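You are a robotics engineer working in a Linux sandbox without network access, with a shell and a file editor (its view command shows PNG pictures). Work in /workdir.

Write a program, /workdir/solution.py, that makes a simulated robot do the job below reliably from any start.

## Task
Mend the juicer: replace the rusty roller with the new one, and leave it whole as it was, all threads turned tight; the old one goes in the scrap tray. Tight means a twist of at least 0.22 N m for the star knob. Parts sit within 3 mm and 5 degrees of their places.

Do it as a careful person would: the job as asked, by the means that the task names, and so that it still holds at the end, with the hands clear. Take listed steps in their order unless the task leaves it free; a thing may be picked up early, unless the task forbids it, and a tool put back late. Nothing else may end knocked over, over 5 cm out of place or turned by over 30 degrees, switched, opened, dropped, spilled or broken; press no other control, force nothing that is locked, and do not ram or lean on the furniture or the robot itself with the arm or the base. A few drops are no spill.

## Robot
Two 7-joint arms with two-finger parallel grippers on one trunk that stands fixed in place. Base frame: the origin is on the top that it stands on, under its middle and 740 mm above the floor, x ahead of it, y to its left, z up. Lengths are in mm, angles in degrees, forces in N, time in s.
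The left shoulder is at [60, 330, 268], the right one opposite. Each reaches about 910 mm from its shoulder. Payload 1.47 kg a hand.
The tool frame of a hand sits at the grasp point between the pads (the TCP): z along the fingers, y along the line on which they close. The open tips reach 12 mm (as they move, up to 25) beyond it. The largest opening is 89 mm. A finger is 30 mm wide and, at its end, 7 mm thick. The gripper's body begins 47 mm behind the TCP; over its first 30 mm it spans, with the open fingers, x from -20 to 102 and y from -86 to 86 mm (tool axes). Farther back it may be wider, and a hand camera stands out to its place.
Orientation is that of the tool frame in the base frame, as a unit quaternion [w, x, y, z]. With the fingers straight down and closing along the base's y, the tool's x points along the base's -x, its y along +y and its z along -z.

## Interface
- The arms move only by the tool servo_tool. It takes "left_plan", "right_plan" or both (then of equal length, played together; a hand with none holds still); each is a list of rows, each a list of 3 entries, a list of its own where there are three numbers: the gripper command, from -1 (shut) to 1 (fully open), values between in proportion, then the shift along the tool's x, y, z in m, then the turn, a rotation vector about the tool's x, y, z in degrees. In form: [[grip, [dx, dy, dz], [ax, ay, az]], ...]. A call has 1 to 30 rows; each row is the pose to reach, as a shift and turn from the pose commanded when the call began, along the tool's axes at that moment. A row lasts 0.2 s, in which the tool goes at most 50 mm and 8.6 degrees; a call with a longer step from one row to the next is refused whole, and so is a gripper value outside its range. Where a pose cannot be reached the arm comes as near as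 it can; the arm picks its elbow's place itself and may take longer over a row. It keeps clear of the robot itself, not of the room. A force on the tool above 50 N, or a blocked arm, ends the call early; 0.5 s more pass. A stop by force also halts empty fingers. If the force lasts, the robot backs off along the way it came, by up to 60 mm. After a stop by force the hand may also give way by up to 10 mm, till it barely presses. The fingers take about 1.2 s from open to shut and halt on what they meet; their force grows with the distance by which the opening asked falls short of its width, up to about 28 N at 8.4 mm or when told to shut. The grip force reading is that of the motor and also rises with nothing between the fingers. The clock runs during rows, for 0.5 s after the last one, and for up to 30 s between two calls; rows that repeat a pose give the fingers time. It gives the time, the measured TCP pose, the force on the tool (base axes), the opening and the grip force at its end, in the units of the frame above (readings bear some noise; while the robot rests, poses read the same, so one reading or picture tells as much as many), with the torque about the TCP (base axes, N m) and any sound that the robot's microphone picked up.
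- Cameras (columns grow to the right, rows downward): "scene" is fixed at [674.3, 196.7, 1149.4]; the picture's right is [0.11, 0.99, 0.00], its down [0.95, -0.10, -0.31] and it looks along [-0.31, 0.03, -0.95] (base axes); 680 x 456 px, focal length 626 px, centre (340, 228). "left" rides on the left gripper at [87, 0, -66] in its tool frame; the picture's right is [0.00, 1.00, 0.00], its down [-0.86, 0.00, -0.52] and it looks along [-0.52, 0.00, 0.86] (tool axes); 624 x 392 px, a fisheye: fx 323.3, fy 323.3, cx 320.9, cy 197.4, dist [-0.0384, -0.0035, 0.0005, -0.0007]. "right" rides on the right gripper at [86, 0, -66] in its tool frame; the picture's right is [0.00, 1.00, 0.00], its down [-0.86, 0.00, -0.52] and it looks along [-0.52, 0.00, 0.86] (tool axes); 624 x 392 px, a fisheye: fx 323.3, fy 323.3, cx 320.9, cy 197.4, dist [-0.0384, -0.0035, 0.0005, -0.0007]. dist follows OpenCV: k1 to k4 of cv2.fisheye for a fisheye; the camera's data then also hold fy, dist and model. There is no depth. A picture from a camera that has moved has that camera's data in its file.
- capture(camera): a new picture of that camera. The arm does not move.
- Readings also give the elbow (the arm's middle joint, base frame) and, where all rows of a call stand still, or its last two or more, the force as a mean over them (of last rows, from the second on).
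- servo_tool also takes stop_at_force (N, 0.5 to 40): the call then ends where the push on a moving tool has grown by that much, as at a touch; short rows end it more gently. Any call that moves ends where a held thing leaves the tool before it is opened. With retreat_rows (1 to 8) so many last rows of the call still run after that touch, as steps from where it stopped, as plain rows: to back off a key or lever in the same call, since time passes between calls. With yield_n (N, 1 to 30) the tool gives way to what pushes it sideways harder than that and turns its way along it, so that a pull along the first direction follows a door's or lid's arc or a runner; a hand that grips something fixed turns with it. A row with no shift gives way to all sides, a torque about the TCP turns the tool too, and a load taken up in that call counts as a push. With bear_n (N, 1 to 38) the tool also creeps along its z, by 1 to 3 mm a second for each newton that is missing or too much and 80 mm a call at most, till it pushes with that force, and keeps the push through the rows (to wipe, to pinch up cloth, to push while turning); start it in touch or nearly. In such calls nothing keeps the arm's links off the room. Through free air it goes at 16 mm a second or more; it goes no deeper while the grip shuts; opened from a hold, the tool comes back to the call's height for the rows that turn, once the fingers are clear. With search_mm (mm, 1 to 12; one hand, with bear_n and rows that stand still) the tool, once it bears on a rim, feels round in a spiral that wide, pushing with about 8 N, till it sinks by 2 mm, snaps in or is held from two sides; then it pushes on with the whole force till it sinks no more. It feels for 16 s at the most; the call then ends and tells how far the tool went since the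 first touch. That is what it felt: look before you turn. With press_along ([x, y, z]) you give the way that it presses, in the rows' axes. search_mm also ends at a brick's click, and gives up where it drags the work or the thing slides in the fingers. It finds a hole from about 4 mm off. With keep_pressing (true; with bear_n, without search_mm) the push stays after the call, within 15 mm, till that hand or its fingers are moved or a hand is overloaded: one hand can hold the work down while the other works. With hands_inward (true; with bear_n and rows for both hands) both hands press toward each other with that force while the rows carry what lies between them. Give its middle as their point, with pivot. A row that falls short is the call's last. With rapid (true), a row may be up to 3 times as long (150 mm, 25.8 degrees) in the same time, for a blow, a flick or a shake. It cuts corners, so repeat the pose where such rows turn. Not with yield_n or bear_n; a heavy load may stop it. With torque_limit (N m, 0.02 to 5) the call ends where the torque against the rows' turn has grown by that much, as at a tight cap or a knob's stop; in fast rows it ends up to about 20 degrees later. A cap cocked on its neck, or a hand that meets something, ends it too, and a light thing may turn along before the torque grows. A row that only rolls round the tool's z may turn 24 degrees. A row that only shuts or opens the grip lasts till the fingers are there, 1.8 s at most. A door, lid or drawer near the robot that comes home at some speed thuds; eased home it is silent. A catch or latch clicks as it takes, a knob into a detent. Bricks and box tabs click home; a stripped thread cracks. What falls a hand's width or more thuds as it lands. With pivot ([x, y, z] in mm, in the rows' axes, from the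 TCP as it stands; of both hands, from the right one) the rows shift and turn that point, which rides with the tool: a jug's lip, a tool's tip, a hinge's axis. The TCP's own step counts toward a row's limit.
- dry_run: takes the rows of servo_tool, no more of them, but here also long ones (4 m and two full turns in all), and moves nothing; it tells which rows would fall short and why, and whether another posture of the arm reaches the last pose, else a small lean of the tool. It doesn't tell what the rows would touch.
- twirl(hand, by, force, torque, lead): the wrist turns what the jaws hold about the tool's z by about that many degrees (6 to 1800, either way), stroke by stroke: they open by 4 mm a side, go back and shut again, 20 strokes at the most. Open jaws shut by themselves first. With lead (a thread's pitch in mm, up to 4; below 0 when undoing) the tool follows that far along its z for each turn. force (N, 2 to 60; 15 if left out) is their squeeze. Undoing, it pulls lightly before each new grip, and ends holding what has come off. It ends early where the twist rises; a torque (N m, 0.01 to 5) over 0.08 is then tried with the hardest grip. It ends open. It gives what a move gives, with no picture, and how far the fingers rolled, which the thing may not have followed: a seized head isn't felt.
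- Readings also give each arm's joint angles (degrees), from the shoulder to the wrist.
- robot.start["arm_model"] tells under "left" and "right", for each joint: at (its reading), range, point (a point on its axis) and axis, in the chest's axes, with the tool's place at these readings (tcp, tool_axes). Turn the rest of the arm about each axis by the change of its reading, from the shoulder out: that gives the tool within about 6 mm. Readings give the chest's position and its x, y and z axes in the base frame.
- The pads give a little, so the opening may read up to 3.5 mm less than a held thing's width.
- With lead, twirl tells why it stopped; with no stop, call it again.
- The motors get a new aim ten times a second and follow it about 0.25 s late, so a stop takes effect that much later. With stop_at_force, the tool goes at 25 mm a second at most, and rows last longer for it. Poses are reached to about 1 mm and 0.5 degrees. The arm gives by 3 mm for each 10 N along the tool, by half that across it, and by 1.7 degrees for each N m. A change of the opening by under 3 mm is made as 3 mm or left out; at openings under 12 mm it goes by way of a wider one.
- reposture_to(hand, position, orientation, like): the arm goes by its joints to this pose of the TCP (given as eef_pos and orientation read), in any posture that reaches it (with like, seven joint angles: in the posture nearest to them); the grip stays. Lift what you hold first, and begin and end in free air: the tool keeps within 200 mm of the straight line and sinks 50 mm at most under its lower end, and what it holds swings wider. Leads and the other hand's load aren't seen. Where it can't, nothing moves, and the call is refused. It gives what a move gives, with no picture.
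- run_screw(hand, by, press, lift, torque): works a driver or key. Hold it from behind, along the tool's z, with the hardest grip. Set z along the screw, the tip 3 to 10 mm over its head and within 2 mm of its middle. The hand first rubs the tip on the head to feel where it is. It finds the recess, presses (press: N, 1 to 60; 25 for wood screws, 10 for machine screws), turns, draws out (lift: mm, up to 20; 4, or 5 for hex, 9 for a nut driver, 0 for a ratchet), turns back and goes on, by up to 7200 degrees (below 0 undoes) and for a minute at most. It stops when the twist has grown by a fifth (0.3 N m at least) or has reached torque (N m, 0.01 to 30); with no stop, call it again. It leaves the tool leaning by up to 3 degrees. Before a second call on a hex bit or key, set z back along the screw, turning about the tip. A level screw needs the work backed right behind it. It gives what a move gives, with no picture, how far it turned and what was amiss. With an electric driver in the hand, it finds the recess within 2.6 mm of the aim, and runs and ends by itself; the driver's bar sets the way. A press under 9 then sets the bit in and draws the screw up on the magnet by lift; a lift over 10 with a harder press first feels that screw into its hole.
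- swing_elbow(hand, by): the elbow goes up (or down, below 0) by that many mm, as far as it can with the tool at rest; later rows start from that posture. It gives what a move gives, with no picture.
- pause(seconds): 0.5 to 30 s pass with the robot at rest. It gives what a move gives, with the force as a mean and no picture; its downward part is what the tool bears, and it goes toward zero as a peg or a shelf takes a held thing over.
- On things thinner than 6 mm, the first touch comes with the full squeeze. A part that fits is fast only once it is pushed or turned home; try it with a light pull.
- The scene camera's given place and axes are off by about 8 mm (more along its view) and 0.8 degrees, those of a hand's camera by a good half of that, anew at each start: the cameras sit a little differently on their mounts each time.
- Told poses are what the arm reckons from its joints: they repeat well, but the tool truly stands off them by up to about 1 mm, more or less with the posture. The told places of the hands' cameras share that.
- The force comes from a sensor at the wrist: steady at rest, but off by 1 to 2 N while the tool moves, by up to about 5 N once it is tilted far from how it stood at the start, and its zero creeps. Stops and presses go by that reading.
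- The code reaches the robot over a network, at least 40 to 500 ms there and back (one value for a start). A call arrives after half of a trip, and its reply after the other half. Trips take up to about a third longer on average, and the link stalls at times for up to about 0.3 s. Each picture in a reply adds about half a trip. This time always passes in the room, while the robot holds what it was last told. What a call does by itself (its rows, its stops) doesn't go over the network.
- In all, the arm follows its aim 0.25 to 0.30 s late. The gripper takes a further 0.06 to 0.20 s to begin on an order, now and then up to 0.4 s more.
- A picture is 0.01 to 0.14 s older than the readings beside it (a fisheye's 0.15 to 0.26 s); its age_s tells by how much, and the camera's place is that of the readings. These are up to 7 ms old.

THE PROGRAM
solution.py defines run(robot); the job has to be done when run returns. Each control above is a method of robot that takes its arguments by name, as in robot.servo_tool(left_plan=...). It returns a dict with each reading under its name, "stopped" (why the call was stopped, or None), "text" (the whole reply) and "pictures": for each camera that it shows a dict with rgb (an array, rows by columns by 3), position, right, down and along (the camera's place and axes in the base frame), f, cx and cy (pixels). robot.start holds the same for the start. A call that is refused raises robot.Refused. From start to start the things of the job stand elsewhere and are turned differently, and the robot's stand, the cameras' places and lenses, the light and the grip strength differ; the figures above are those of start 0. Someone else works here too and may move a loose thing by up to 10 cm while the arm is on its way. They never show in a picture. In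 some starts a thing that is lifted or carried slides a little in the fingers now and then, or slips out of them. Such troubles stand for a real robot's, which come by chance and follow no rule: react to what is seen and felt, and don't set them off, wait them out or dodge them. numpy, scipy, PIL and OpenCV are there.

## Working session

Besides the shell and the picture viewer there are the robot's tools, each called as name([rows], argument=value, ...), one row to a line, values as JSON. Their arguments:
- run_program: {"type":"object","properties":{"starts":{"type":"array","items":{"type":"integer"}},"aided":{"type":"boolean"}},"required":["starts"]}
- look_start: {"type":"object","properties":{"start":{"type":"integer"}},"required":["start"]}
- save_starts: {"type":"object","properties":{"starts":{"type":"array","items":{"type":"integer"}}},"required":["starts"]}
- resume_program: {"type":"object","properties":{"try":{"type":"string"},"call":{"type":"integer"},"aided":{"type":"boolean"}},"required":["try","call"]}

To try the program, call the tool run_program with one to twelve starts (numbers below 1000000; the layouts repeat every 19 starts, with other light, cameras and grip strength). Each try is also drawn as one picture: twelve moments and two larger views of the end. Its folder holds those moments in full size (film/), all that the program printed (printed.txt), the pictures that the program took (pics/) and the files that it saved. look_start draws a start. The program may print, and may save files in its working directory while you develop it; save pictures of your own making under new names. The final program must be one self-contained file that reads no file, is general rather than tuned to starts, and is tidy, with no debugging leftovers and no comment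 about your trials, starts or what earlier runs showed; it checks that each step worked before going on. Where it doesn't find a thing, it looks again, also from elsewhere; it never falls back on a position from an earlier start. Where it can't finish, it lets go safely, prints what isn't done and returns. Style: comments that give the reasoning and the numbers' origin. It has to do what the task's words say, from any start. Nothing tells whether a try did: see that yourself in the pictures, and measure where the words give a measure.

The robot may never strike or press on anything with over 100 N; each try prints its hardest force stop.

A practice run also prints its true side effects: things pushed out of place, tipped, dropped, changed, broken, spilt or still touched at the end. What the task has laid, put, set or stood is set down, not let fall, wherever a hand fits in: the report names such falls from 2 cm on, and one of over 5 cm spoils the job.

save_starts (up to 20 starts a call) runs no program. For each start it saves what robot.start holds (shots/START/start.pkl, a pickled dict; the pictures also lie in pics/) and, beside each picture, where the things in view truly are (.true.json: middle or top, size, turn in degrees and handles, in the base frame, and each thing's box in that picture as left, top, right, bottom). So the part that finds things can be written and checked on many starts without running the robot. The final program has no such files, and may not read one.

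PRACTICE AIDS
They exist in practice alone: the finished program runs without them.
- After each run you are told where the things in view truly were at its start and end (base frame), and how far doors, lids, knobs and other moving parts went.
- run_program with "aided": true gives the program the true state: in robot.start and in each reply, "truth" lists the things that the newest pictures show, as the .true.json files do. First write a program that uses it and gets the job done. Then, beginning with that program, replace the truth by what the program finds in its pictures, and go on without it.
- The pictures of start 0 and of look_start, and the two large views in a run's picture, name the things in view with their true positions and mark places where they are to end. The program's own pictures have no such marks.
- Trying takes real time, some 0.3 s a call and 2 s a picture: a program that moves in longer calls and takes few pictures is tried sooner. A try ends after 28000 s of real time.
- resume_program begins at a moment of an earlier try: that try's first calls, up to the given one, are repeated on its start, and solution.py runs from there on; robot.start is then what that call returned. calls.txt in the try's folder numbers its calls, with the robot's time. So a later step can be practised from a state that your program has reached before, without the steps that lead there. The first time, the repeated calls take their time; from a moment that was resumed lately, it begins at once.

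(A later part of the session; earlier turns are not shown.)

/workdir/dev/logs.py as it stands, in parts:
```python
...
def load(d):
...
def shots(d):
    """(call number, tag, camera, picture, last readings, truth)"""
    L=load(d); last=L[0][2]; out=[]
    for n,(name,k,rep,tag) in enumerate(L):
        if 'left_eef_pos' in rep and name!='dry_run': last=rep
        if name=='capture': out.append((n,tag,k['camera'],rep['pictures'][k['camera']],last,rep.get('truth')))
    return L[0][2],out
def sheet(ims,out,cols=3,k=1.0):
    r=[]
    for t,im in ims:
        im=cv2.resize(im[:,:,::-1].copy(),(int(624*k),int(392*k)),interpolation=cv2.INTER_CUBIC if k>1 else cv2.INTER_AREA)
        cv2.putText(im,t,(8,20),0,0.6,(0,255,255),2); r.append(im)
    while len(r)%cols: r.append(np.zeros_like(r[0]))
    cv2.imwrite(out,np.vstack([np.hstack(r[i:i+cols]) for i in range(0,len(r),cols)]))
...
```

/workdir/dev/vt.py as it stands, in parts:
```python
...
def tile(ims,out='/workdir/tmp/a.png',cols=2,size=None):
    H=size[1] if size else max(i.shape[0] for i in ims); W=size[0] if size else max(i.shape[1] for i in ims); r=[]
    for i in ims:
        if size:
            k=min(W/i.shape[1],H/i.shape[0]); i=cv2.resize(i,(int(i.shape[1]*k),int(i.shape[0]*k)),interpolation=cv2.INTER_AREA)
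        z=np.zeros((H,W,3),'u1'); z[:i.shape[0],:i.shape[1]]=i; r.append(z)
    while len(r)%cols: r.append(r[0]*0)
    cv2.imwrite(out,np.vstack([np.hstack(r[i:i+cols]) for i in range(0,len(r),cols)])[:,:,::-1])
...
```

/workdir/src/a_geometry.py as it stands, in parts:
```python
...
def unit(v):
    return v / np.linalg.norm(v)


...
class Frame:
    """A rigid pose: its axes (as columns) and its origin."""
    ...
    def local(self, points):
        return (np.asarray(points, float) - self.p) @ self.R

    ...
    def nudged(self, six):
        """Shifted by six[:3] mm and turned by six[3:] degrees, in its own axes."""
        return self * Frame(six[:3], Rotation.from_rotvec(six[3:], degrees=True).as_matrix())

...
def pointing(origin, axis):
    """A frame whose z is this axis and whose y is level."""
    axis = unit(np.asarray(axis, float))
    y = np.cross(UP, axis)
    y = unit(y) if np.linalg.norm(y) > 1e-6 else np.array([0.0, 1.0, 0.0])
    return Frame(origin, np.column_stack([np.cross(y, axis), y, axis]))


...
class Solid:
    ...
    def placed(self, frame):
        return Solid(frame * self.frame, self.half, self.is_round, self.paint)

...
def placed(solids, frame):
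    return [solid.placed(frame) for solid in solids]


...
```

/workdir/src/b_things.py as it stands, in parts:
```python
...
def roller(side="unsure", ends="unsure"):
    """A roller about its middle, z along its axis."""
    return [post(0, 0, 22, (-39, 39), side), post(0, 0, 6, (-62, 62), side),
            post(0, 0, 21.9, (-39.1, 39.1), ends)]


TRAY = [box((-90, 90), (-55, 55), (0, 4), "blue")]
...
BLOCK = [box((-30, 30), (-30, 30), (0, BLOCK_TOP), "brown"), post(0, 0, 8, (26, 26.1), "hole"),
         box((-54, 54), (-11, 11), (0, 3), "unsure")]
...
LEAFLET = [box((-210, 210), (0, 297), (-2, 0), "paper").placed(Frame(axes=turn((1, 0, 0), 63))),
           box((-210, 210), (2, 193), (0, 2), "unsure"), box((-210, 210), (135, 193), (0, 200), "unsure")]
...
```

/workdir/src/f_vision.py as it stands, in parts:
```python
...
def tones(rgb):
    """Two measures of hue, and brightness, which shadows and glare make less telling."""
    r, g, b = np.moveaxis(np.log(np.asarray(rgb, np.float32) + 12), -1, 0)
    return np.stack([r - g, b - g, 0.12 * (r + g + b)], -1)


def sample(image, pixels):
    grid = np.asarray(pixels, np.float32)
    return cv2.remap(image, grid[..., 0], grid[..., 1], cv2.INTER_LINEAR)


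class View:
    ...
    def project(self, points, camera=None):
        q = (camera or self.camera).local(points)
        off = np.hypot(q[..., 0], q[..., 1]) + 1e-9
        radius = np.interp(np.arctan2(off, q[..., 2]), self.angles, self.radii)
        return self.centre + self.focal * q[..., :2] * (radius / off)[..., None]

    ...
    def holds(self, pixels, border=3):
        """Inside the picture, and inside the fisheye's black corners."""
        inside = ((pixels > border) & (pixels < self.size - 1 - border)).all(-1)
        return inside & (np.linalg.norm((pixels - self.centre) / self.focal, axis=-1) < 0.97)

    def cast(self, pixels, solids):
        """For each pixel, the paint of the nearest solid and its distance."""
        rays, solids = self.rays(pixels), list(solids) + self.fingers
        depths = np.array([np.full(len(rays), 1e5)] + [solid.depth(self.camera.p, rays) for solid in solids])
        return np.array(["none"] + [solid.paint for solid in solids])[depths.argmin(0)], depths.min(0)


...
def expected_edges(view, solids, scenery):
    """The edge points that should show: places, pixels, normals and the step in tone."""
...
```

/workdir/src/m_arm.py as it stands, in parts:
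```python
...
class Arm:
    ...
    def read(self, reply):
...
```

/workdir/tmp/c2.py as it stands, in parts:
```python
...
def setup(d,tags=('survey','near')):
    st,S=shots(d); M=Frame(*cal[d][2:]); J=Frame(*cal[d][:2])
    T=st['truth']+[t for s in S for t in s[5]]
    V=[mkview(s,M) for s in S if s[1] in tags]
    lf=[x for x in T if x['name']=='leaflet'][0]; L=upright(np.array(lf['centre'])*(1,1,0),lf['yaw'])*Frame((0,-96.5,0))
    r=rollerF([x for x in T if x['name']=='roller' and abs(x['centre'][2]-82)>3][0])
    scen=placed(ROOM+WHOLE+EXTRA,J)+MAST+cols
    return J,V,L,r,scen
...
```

View /workdir/tmp/a.png

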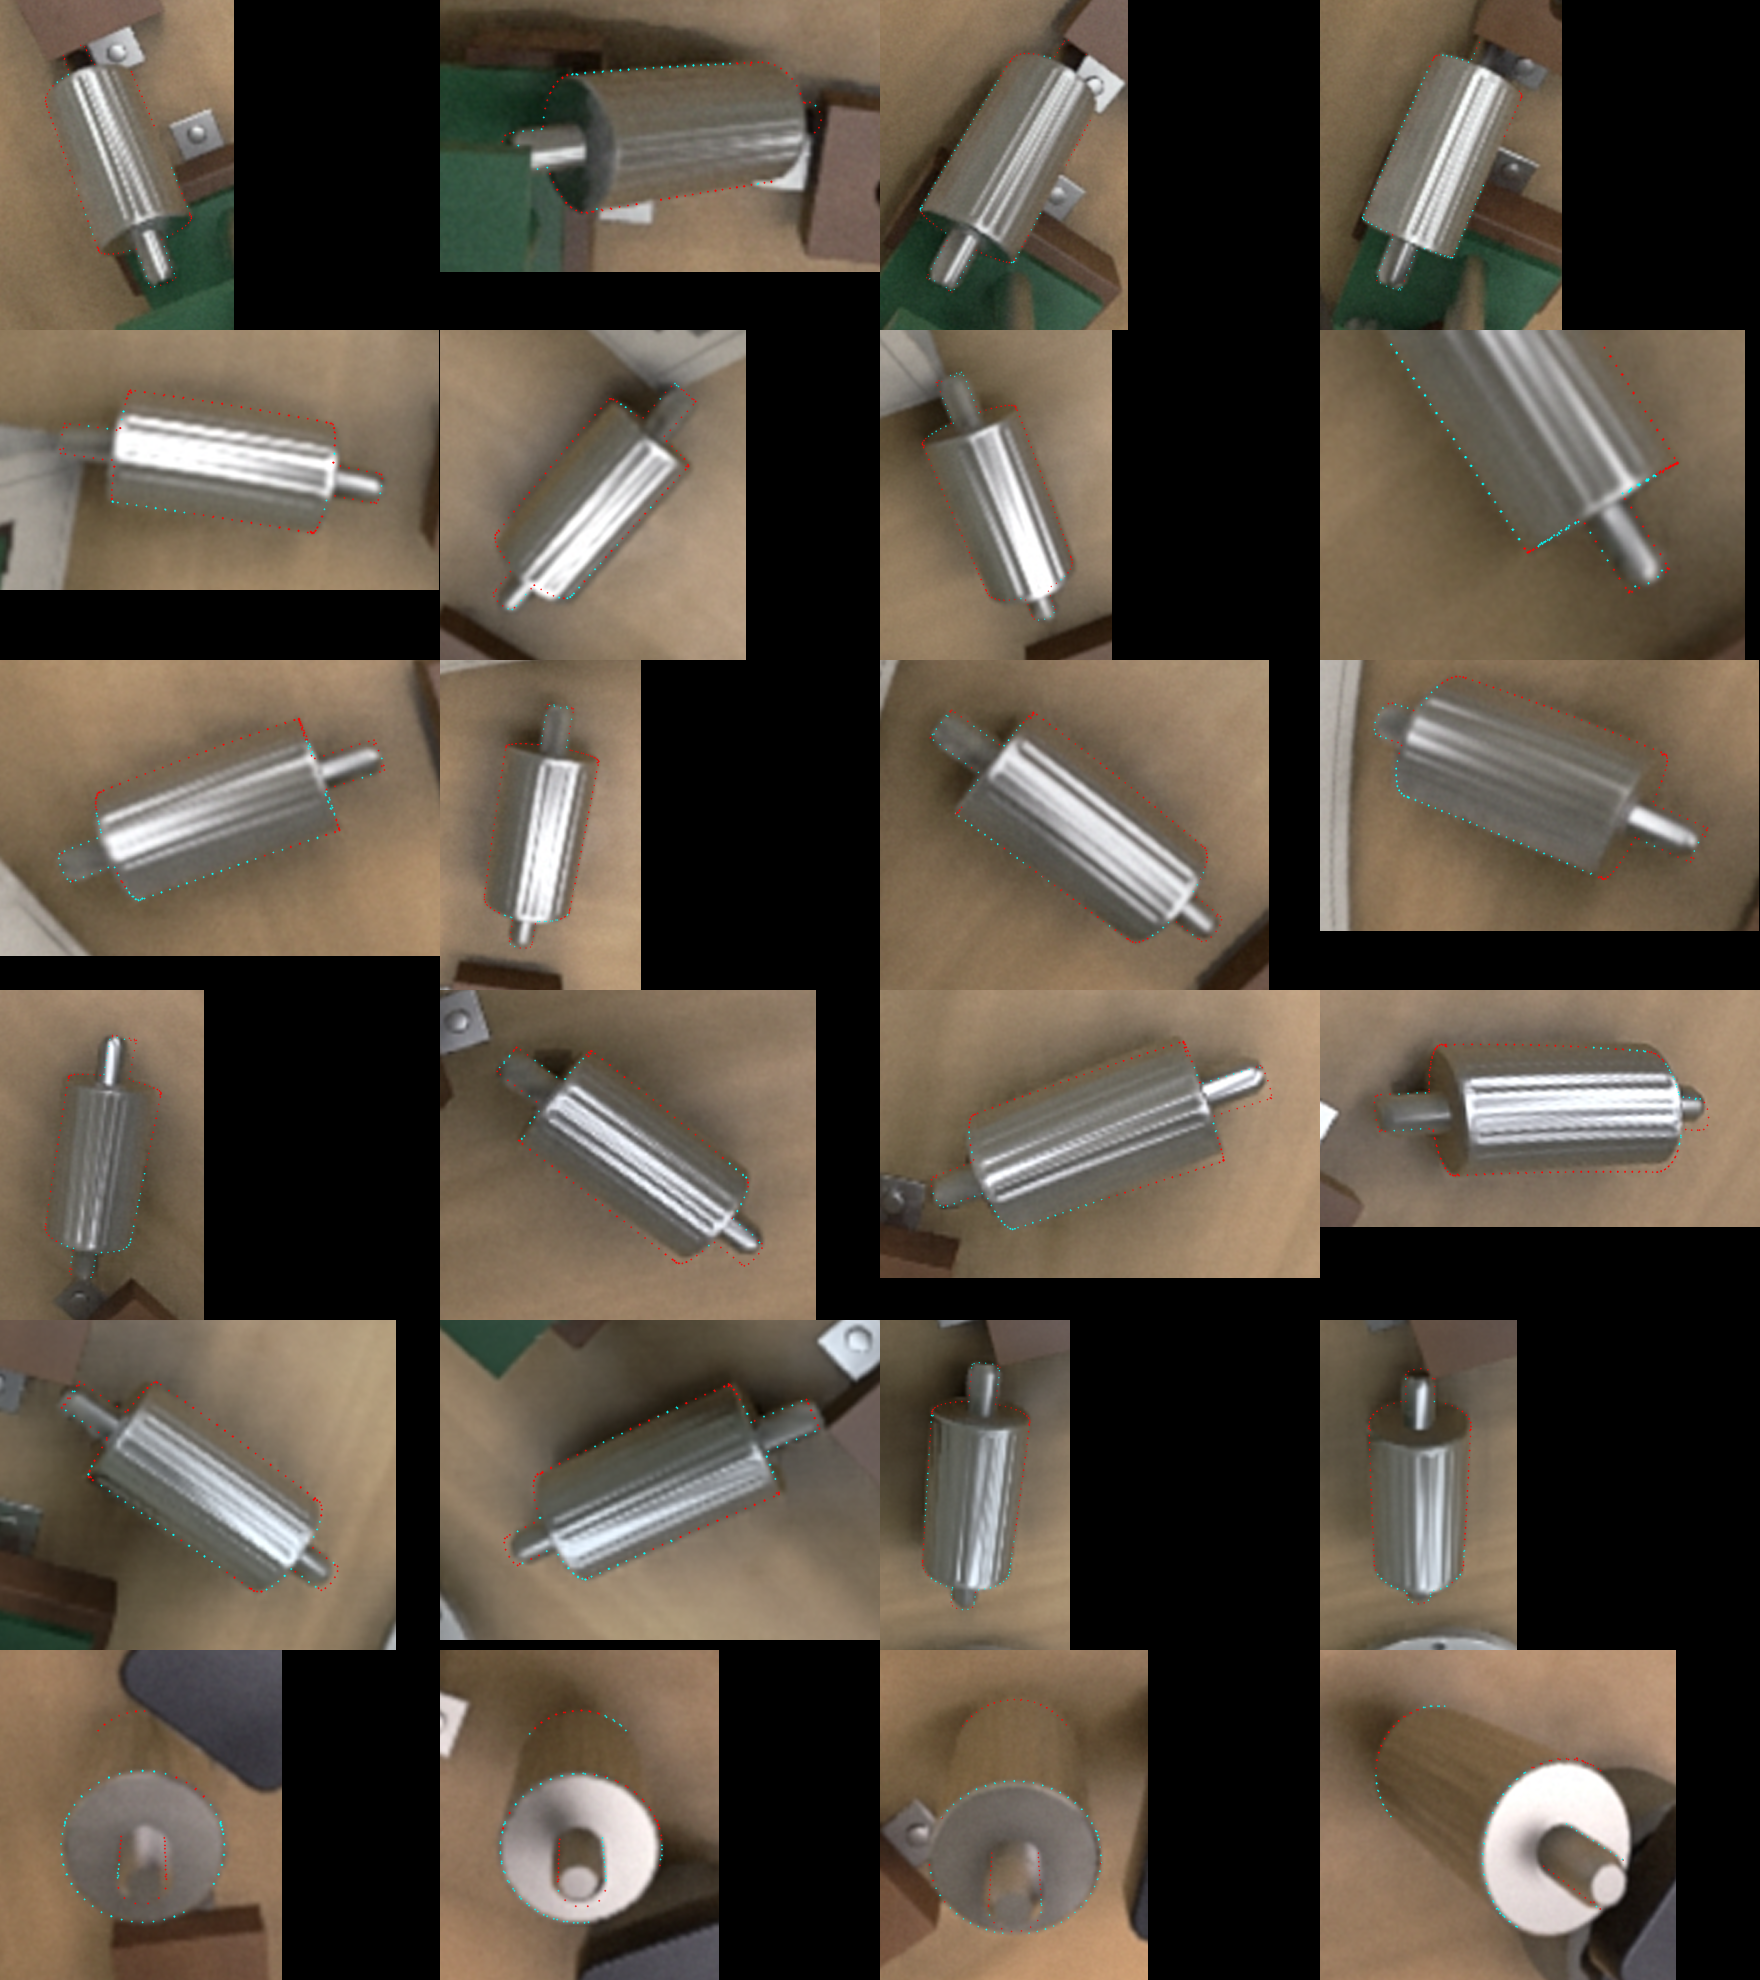

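```bash
cd /workdir && cat > tmp/c5.py <<'E'
exec(open('/workdir/tmp/c2.py').read().split("if __name__")[0])
def strip(v,F,k=5):
    # unrolled picture in the plane through the axis that faces the camera
    a=F.R[:,2]; s=unit(np.cross(a,v.camera.p-F.p))
    z,y=np.meshgrid(np.arange(-75,75,1/k),np.arange(-28,28,1/k))
    P=F.p+z[...,None]*a+y[...,None]*s
    return sample(v.rgb,v.project(P)).astype('u1')
ims=[]
for d in ['010_start7','011_start8','011_start9','011_start17']:
    J,V,L,r,scen=setup(d,('roller','block','survey'))
    T=[x for s in shots(d)[1] for x in s[5] if x['name']=='roller' and abs(x['centre'][2]-82)>3][0]; print(T)
    V=[v for v in V if v.holds(v.project(r.p),20)]
    for v in V[-6:]: ims.append(strip(v,r,4))
    while len(ims)%3: ims.append(ims[-1]*0)
tile(ims,cols=3)
E
python3 tmp/c5.py; cat tmp/sheet.py; ls runs/00*/
```

```text
{'name': 'roller', 'centre': [184.0, 5.0, 22.0], 'size': [44.0, 44.0, 124.0], 'yaw': -139.0, 'tilt': 90, 'foot_top_z': [-9.0, 52.0]}
{'name': 'roller', 'centre': [567.0, -385.0, 22.0], 'size': [44.0, 44.0, 124.0], 'yaw': 135.0, 'tilt': 90, 'foot_top_z': [-4.0, 47.0]}
{'name': 'roller', 'centre': [499.0, -583.0, 22.0], 'size': [44.0, 44.0, 124.0], 'yaw': 173.0, 'tilt': 90, 'foot_top_z': [-9.0, 52.0]}
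{'name': 'roller', 'centre': [147.0, 185.0, 22.0], 'size': [44.0, 44.0, 124.0], 'yaw': 26.0, 'tilt': 90, 'foot_top_z': [-9.0, 52.0]}
import sys,pickle,numpy as np,cv2
f=sys.argv[1]; out=sys.argv[2]; cols=int(sys.argv[3]); k=float(sys.argv[4]); sel=sys.argv[5:]
L=pickle.load(open(f,'rb'))
ims=[]
for i,e in enumerate(L):
    if sel and str(i) not in sel: continue
    im=e['pic']['rgb'][:,:,::-1].copy()
    im=cv2.resize(im,(int(624*k),int(392*k)),interpolation=cv2.INTER_CUBIC)
    cv2.putText(im,f"{i} {e['name']}",(10,24),0,0.7,(0,255,255),2); ims.append(im)
while len(ims)%cols: ims.append(np.zeros_like(ims[0]))
cv2.imwrite(out,np.vstack([np.hstack(ims[i:i+cols]) for i in range(0,len(ims),cols)]))
runs/002_start4/:
calls.txt
film
film.png
pics
printed.txt
shots.pkl
solution.py

runs/003_start4/:
calls.txt
film
film.png
pics
printed.txt
shots.pkl
solution.py

runs/004_start4/:
calls.txt
film
film.png
pics
printed.txt
shots.pkl
solution.py

runs/005_start4/:
calls.txt
film
film.png
pics
printed.txt
shots.pkl
solution.py

runs/006_start4/:
calls.txt
film
film.png
pics
printed.txt
shots.pkl
solution.py

runs/007_start4/:
calls.txt
film
film.png
pics
printed.txt
shots.pkl
solution.py
```

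View /workdir/tmp/a.png

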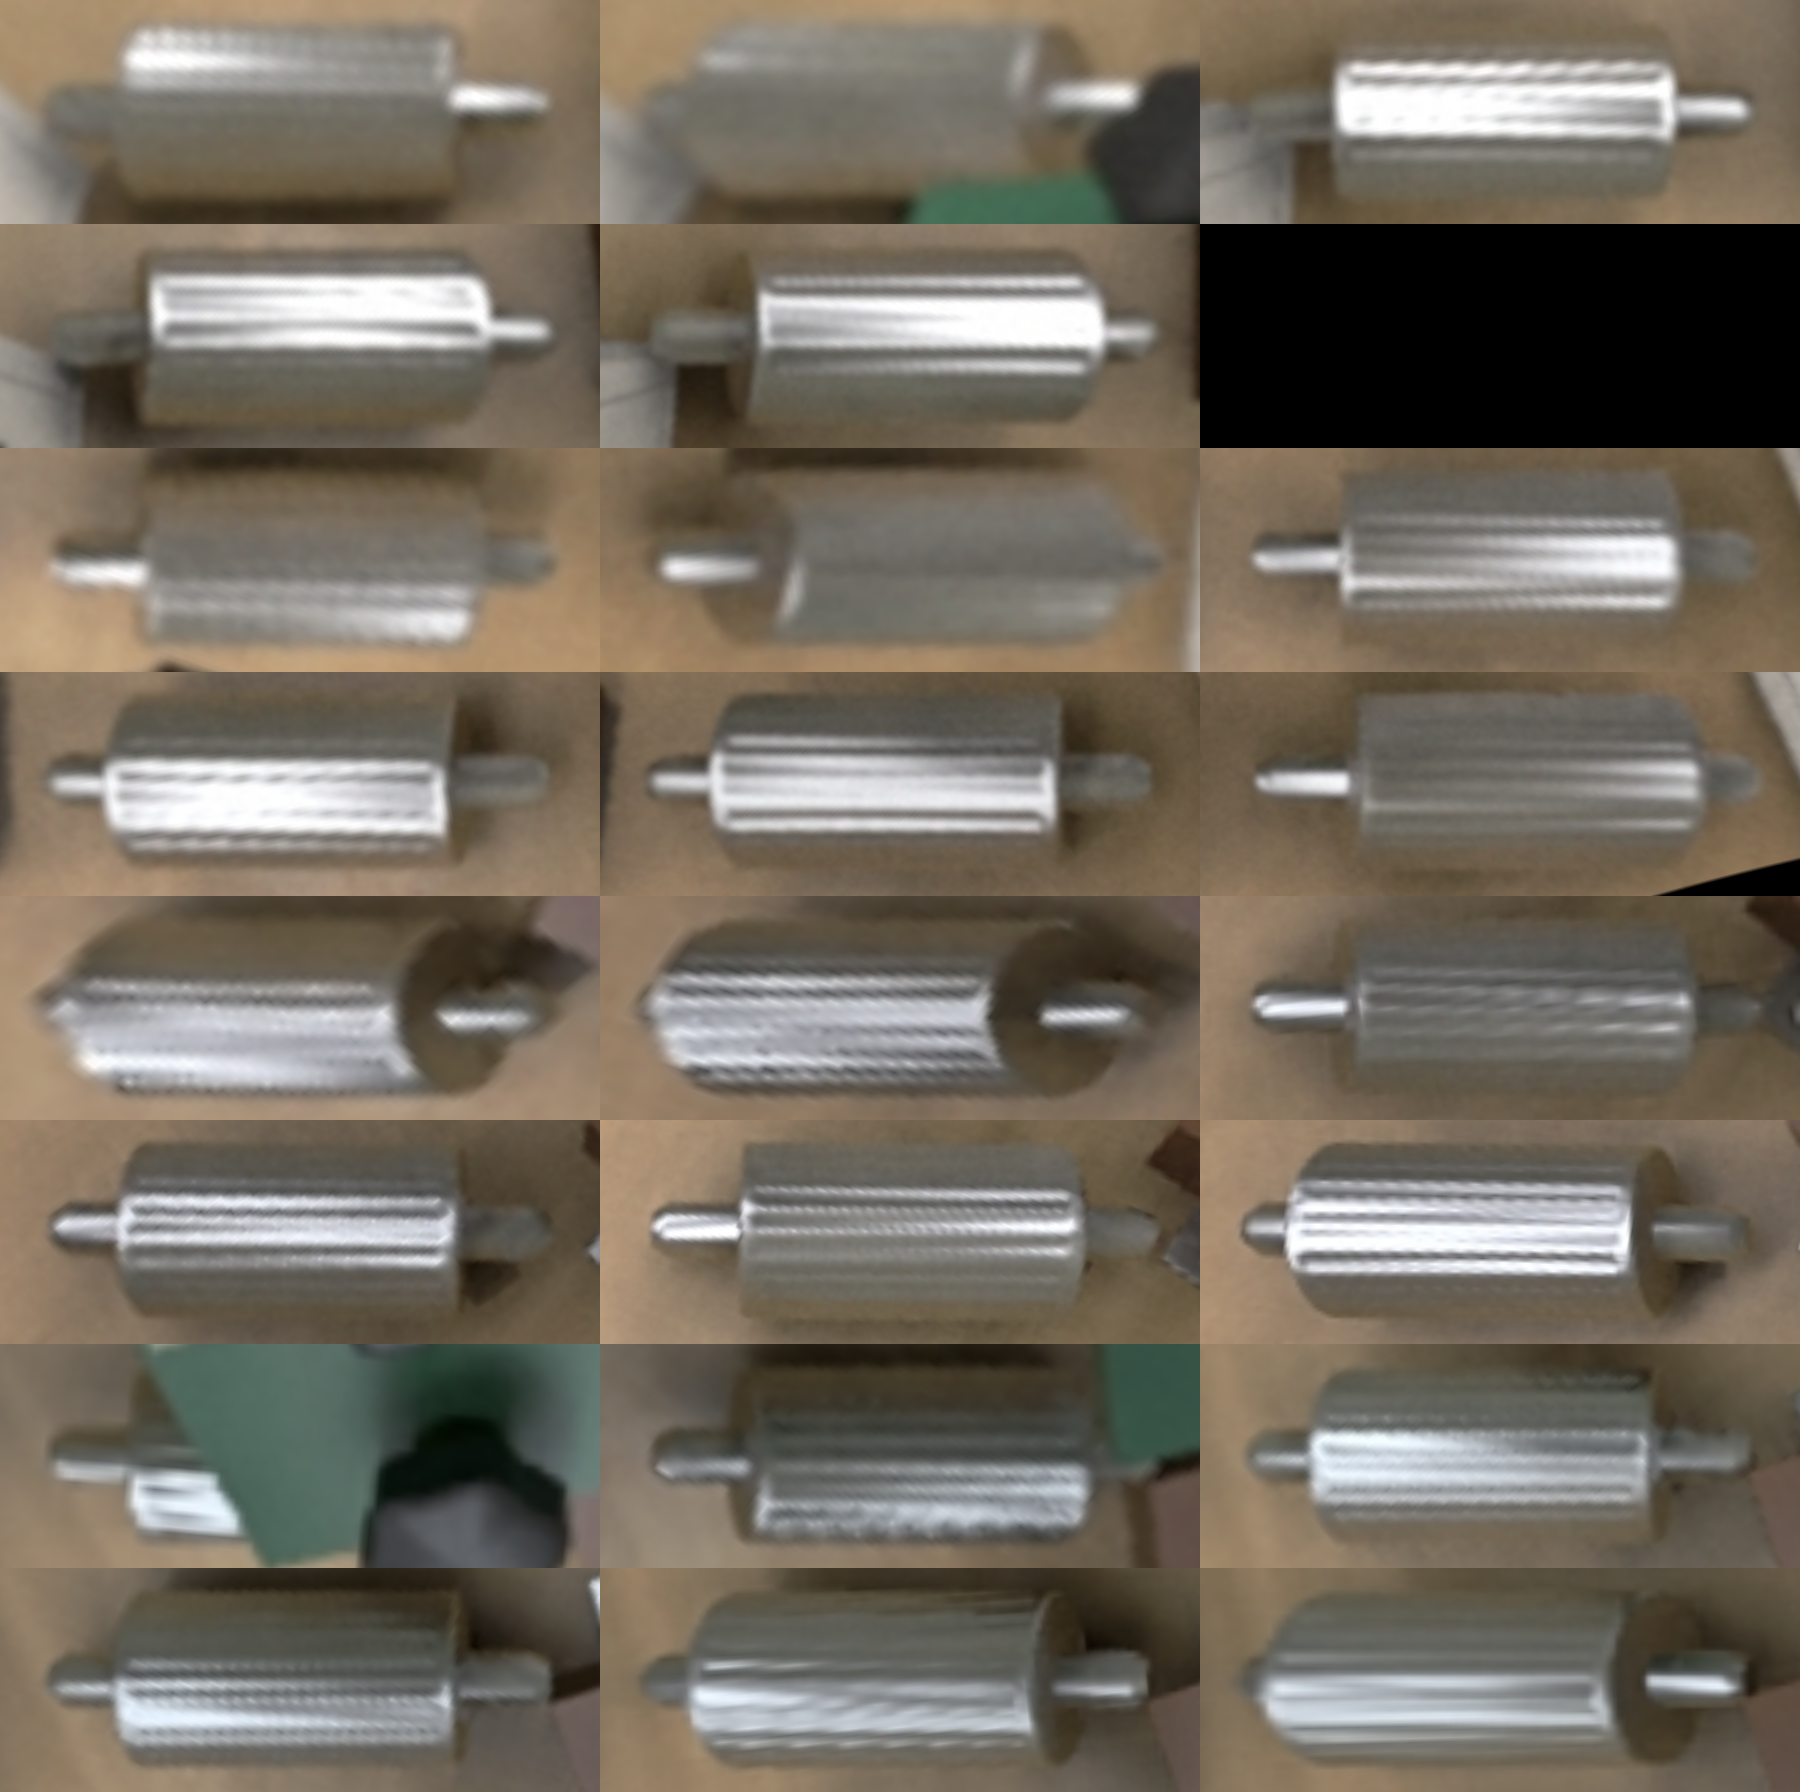

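```bash
cd /workdir && cat > tmp/c6.py <<'E'
exec(open('/workdir/tmp/c2.py').read().split("if __name__")[0])
data=[]
for d in ['010_start5','010_start7','011_start8','011_start9','011_start17']:
    J,V,L,r,scen=setup(d,('roller','block','survey','near'))
    scen+=placed(TRAY,J*Frame((-260,20,0)))+placed(LEAFLET,L)+placed(BLOCK,J*Frame((220,20,0)))
    if d=='010_start5': r=pointing(r.p,J.R@[-0.8,0,0.6])
    r=pointing(r.p,r.R[:,2])
    data.append((d,J,V,r,scen))
    st=[]
    for v in V:
        pts,px,n,s=expected_edges(v,placed(roller('steel','steel'),r),scen)
        if not len(pts): continue
        pa=v.cast(np.vstack([px-1.3*n,px+1.3*n]),placed(roller('steel','steel'),r)+scen)[0].reshape(2,-1)
        m=(pa=='wood').any(0); sg=np.where(pa[0]=='wood',1,-1)[:,None]
        a=sample(v.tones,(px+2*n*sg)[None])[0]-sample(v.tones,(px-2*n*sg)[None])[0]
        st.append(a[m])
    st=np.vstack(st); print(d,np.percentile(st,[15,50,85],axis=0).round(3).tolist())
print(tones(PAINTS['steel'])-tones(PAINTS['wood']),tones(PAINTS['mirror'])-tones(PAINTS['wood']))
rng=np.random.default_rng(0)
for paint in [(150,148,145),(135,122,102),(140,122,100),(125,108,85),(150,132,108)]:
    PAINTS['x']=paint; print(paint,tones(paint)-tones(PAINTS['wood']))
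    for d,J,V,r,scen in data:
        o=''
        for tags in (('survey','near'),('roller',)):
          for k in range(2):
            W=[v for v in V if v.tag in tags]; lean=d.endswith('t5')
            P=r.nudged(np.r_[rng.normal(0,4,3)*(lean,1,1),rng.normal(0,4,3)*(1,lean,0)])
            Q,sh=fit(W,roller('x','x'),P,(8*lean,10,10,10,10*lean,0),scen,(8,5,3,2))
            o+=f' | {r.local(Q.p).round(1)} {np.degrees(np.arccos(min(1,abs(Q.R[:,2]@r.R[:,2])))):.1f} {sh:.2f}'
        print('  ',d[4:],o)
E
python3 tmp/c6.py
```

```text
010_start5 [[-0.069, -0.031, -0.073], [-0.03, 0.041, 0.001], [0.006, 0.1, 0.173]]
010_start7 [[-0.083, -0.023, -0.06], [-0.041, 0.042, 0.002], [-0.004, 0.125, 0.125]]
011_start8 [[-0.093, -0.022, -0.062], [-0.04, 0.054, -0.005], [0.0, 0.139, 0.089]]
011_start9 [[-0.102, -0.055, -0.095], [-0.042, 0.028, -0.018], [0.003, 0.141, 0.071]]
011_start17 [[-0.105, -0.064, -0.084], [-0.042, 0.039, -0.017], [0.008, 0.136, 0.121]]
[-0.18  0.26  0.02] [-0.01 -0.03 -0.11]
(150, 148, 145) [-0.18  0.26  0.02]
   start5  | [-0.6  0.8  0.6] 1.5 0.27 | [-0.5  0.8  0.5] 1.6 0.28 | [-2.1  0.7 -4. ] 0.7 0.37 | [ 0.9  1.3 -1.9] 5.0 0.38
   start7  | [0.  0.8 0.2] 1.0 0.43 | [0.  0.8 0.2] 1.1 0.42 | [-0.  -2.  -0.4] 1.4 0.22 | [0.  2.6 0.3] 4.0 0.17
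   start8  | [-0.   0.7 -0.3] 0.5 0.54 | [-0.   0.7 -0.3] 0.5 0.54 | [0.  0.1 0.1] 1.3 0.29 | [-0.   8.1 -1.5] 4.2 0.23
   start9  | [0.  2.7 0.8] 3.8 0.35 | [0.  2.6 0.9] 3.7 0.36 | [0.  1.3 0.1] 3.4 0.30 | [0.  1.4 0. ] 3.4 0.30
   start17  | [0.  4.7 0.3] 1.6 0.35 | [0.  4.6 0.4] 1.7 0.36 | [0.  0.  0.5] 0.5 0.31 | [0.  0.  0.5] 0.5 0.31
(135, 122, 102) [-0.1   0.11 -0.05]
   start5  | [-0.8  0.7  0.6] 1.1 0.40 | [-1.4  1.   0.8] 0.9 0.37 | [ 1.1  1.4 -1.9] 4.6 0.48 | [ 2.2  2.1 -2.8] 5.5 0.42
   start7  | [-0.   0.6 -2. ] 0.0 0.40 | [0.  0.7 0.1] 0.7 0.50 | [-0.   0.1 -0.3] 0.4 0.42 | [-0.   0.1 -0.2] 0.3 0.42
   start8  | [-0.   0.5 -0.2] 0.5 0.54 | [-0.   0.5 -0.3] 0.5 0.54 | [0.  0.7 0.1] 0.2 0.51 | [0.  0.7 0.1] 0.1 0.52
   start9  | [0.  1.  0.5] 0.2 0.40 | [0.  0.9 0.3] 0.1 0.42 | [0.  0.2 0.1] 1.0 0.53 | [0.  1.2 0. ] 3.0 0.40
   start17  | [0.  0.1 0.7] 0.1 0.44 | [0.  0.2 0.7] 0.4 0.44 | [0.  0.3 0.4] 0.7 0.42 | [0.  0.3 0.4] 0.7 0.42
(140, 122, 100) [-0.07  0.1  -0.05]
   start5  | [-0.7  0.7  0.2] 1.1 0.39 | [-1.8  8.7  3.2] 11.5 0.23 | [ 0.9  1.3 -1.8] 3.9 0.46 | [ 0.   3.  -6.7] 5.0 0.32
   start7  | [0.  0.6 0.1] 0.4 0.51 | [0.  0.6 0.1] 0.4 0.49 | [-0.   0.1 -0.3] 0.2 0.42 | [ -0.    0.2 -11. ] 0.1 0.24
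   start8  | [-0.   0.5 -0.3] 0.4 0.52 | [-0.   0.5 -0.3] 0.5 0.52 | [-0.   3.5 -0.1] 6.5 0.28 | [0.  0.7 0. ] 0.1 0.53
   start9  | [0.  0.8 0.2] 0.4 0.40 | [0.  0.9 0.2] 0.3 0.41 | [0.  0.2 0.1] 1.1 0.52 | [0.  0.2 0.1] 1.1 0.52
   start17  | [ 0.  -3.4  0.2] 1.0 0.33 | [0.  0.2 0.7] 0.5 0.44 | [0.  0.3 0.4] 0.5 0.41 | [0.  0.3 0.4] 0.6 0.42
(125, 108, 85) [-0.06  0.06 -0.09]
   start5  | [-0.8  0.8  0.6] 1.0 0.38 | [-0.7  0.7  0.3] 1.1 0.38 | [-1.1  0.9 -4.1] 0.4 0.36 | [-0.9  1.  -4.1] 0.6 0.37
   start7  | [0.  0.6 0.1] 0.3 0.48 | [0.  0.6 0.2] 0.4 0.48 | [-0.   0.2 -0.3] 0.1 0.31 | [-0.   0.2 -0.3] 0.1 0.31
   start8  | [-0.   0.5 -0.3] 0.6 0.50 | [-0.   0.5 -0.2] 0.6 0.50 | [0.  0.7 0.2] 0.0 0.44 | [0.  0.7 0.2] 0.0 0.44
   start9  | [0.  0.4 0.4] 0.1 0.56 | [0.  0.4 0.5] 0.2 0.56 | [0.  0.2 0.2] 0.9 0.42 | [0.  0.2 0.2] 0.9 0.42
   start17  | [0.  0.1 0.5] 0.1 0.47 | [0.  0.1 0.5] 0.1 0.47 | [0.  0.2 0.4] 0.4 0.35 | [0.  0.2 0.4] 0.3 0.35
(150, 132, 108) [-0.08  0.09 -0.02]
   start5  | [-0.8  0.7  0.3] 0.9 0.41 | [-0.9  0.7  0.5] 0.8 0.42 | [ 1.4 -2.9 -1.3] 7.0 0.26 | [ 0.5  1.3 -1.5] 4.6 0.53
   start7  | [0.  0.7 0. ] 1.1 0.52 | [0.  0.7 0. ] 1.0 0.52 | [-0.   0.1 -0.4] 0.3 0.43 | [-0.   0.1 -0.3] 0.4 0.42
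   start8  | [-0.   0.6 -0.3] 0.5 0.61 | [-0.   0.6 -0.3] 0.5 0.61 | [0.  0.7 0. ] 0.2 0.51 | [0.  0.7 0. ] 0.2 0.51
   start9  | [0.  1.2 0.6] 1.2 0.45 | [0.  1.2 0.7] 0.9 0.44 | [0.  0.2 0. ] 0.9 0.52 | [0.  0.2 0. ] 0.9 0.52
   start17  | [ 0.  -2.7  0.2] 4.2 0.38 | [ 0.  -2.5  0.2] 4.3 0.37 | [0.  0.3 0.4] 0.5 0.46 | [0.  0.3 0.4] 0.5 0.46
```

```bash
cd /workdir && python3 - <<'E'
import pickle
for r in ('003','004','005','006','007'):
    L=pickle.load(open(f'runs/{r}_start4/shots.pkl','rb')); print(r,[(i,e['name']) for i,e in enumerate(L)], L[0].keys())
E
```

```text
003 [(0, 'knob up'), (1, 'knob low'), (2, 'knob down'), (3, 'knob left'), (4, 'stud'), (5, 'stud2'), (6, 'k1'), (7, 'k3'), (8, 'k5'), (9, 'k7'), (10, 'off')] dict_keys(['name', 'cam', 'pic', 'read', 'truth'])
004 [(0, 'pull'), (1, 'knob up'), (2, 'plate a'), (3, 'plate b'), (4, 'plate c'), (5, 'plate d'), (6, 'plate e'), (7, 'plate f'), (8, 's'), (9, 'plate down'), (10, 'plate left'), (11, 'open a'), (12, 'open b'), (13, 'open c'), (14, 'open d'), (15, 'gripped'), (16, 'lifted'), (17, 's'), (18, 'high')] dict_keys(['name', 'cam', 'pic', 'read', 'truth'])
005 [(0, 'knob up'), (1, 'plate a'), (2, 'plate b'), (3, 'plate c'), (4, 'plate d'), (5, 'plate e'), (6, 'plate f'), (7, 's'), (8, 'plate down'), (9, 'plate left'), (10, 'open a'), (11, 'open b'), (12, 'open c'), (13, 'open d'), (14, 'gripped'), (15, 'lifted'), (16, 's'), (17, 'high')] dict_keys(['name', 'cam', 'pic', 'read', 'truth'])
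006 [(0, 'over tray'), (1, 'tilted'), (2, 's'), (3, 'touch'), (4, 'piv45'), (5, 'piv60'), (6, 'piv75'), (7, 'open'), (8, 'left'), (9, 'tray'), (10, 'new a'), (11, 'new b'), (12, 'new c'), (13, 'new d'), (14, 'new e'), (15, 'over')] dict_keys(['name', 'cam', 'pic', 'read', 'truth'])
007 [(0, 'above'), (1, 'in')] dict_keys(['name', 'cam', 'pic', 'read', 'truth'])
```

```bash
cd /workdir && python3 - <<'E'
import pickle,sys
sys.path[:0]=['dev']
from logs import sheet
ims=[]
for r,ns in (('003',(0,1,3,4,5,10)),('005',(1,4,6,10,14,15)),('006',(0,3,15)),('007',(0,1))):
    L=pickle.load(open(f'runs/{r}_start4/shots.pkl','rb'))
    for i in ns: ims.append((f"{r} {i} {L[i]['name']}",L[i]['pic']['rgb']))
sheet(ims,'tmp/a.png',3,1.0)
E
```

```text
(no output)
```

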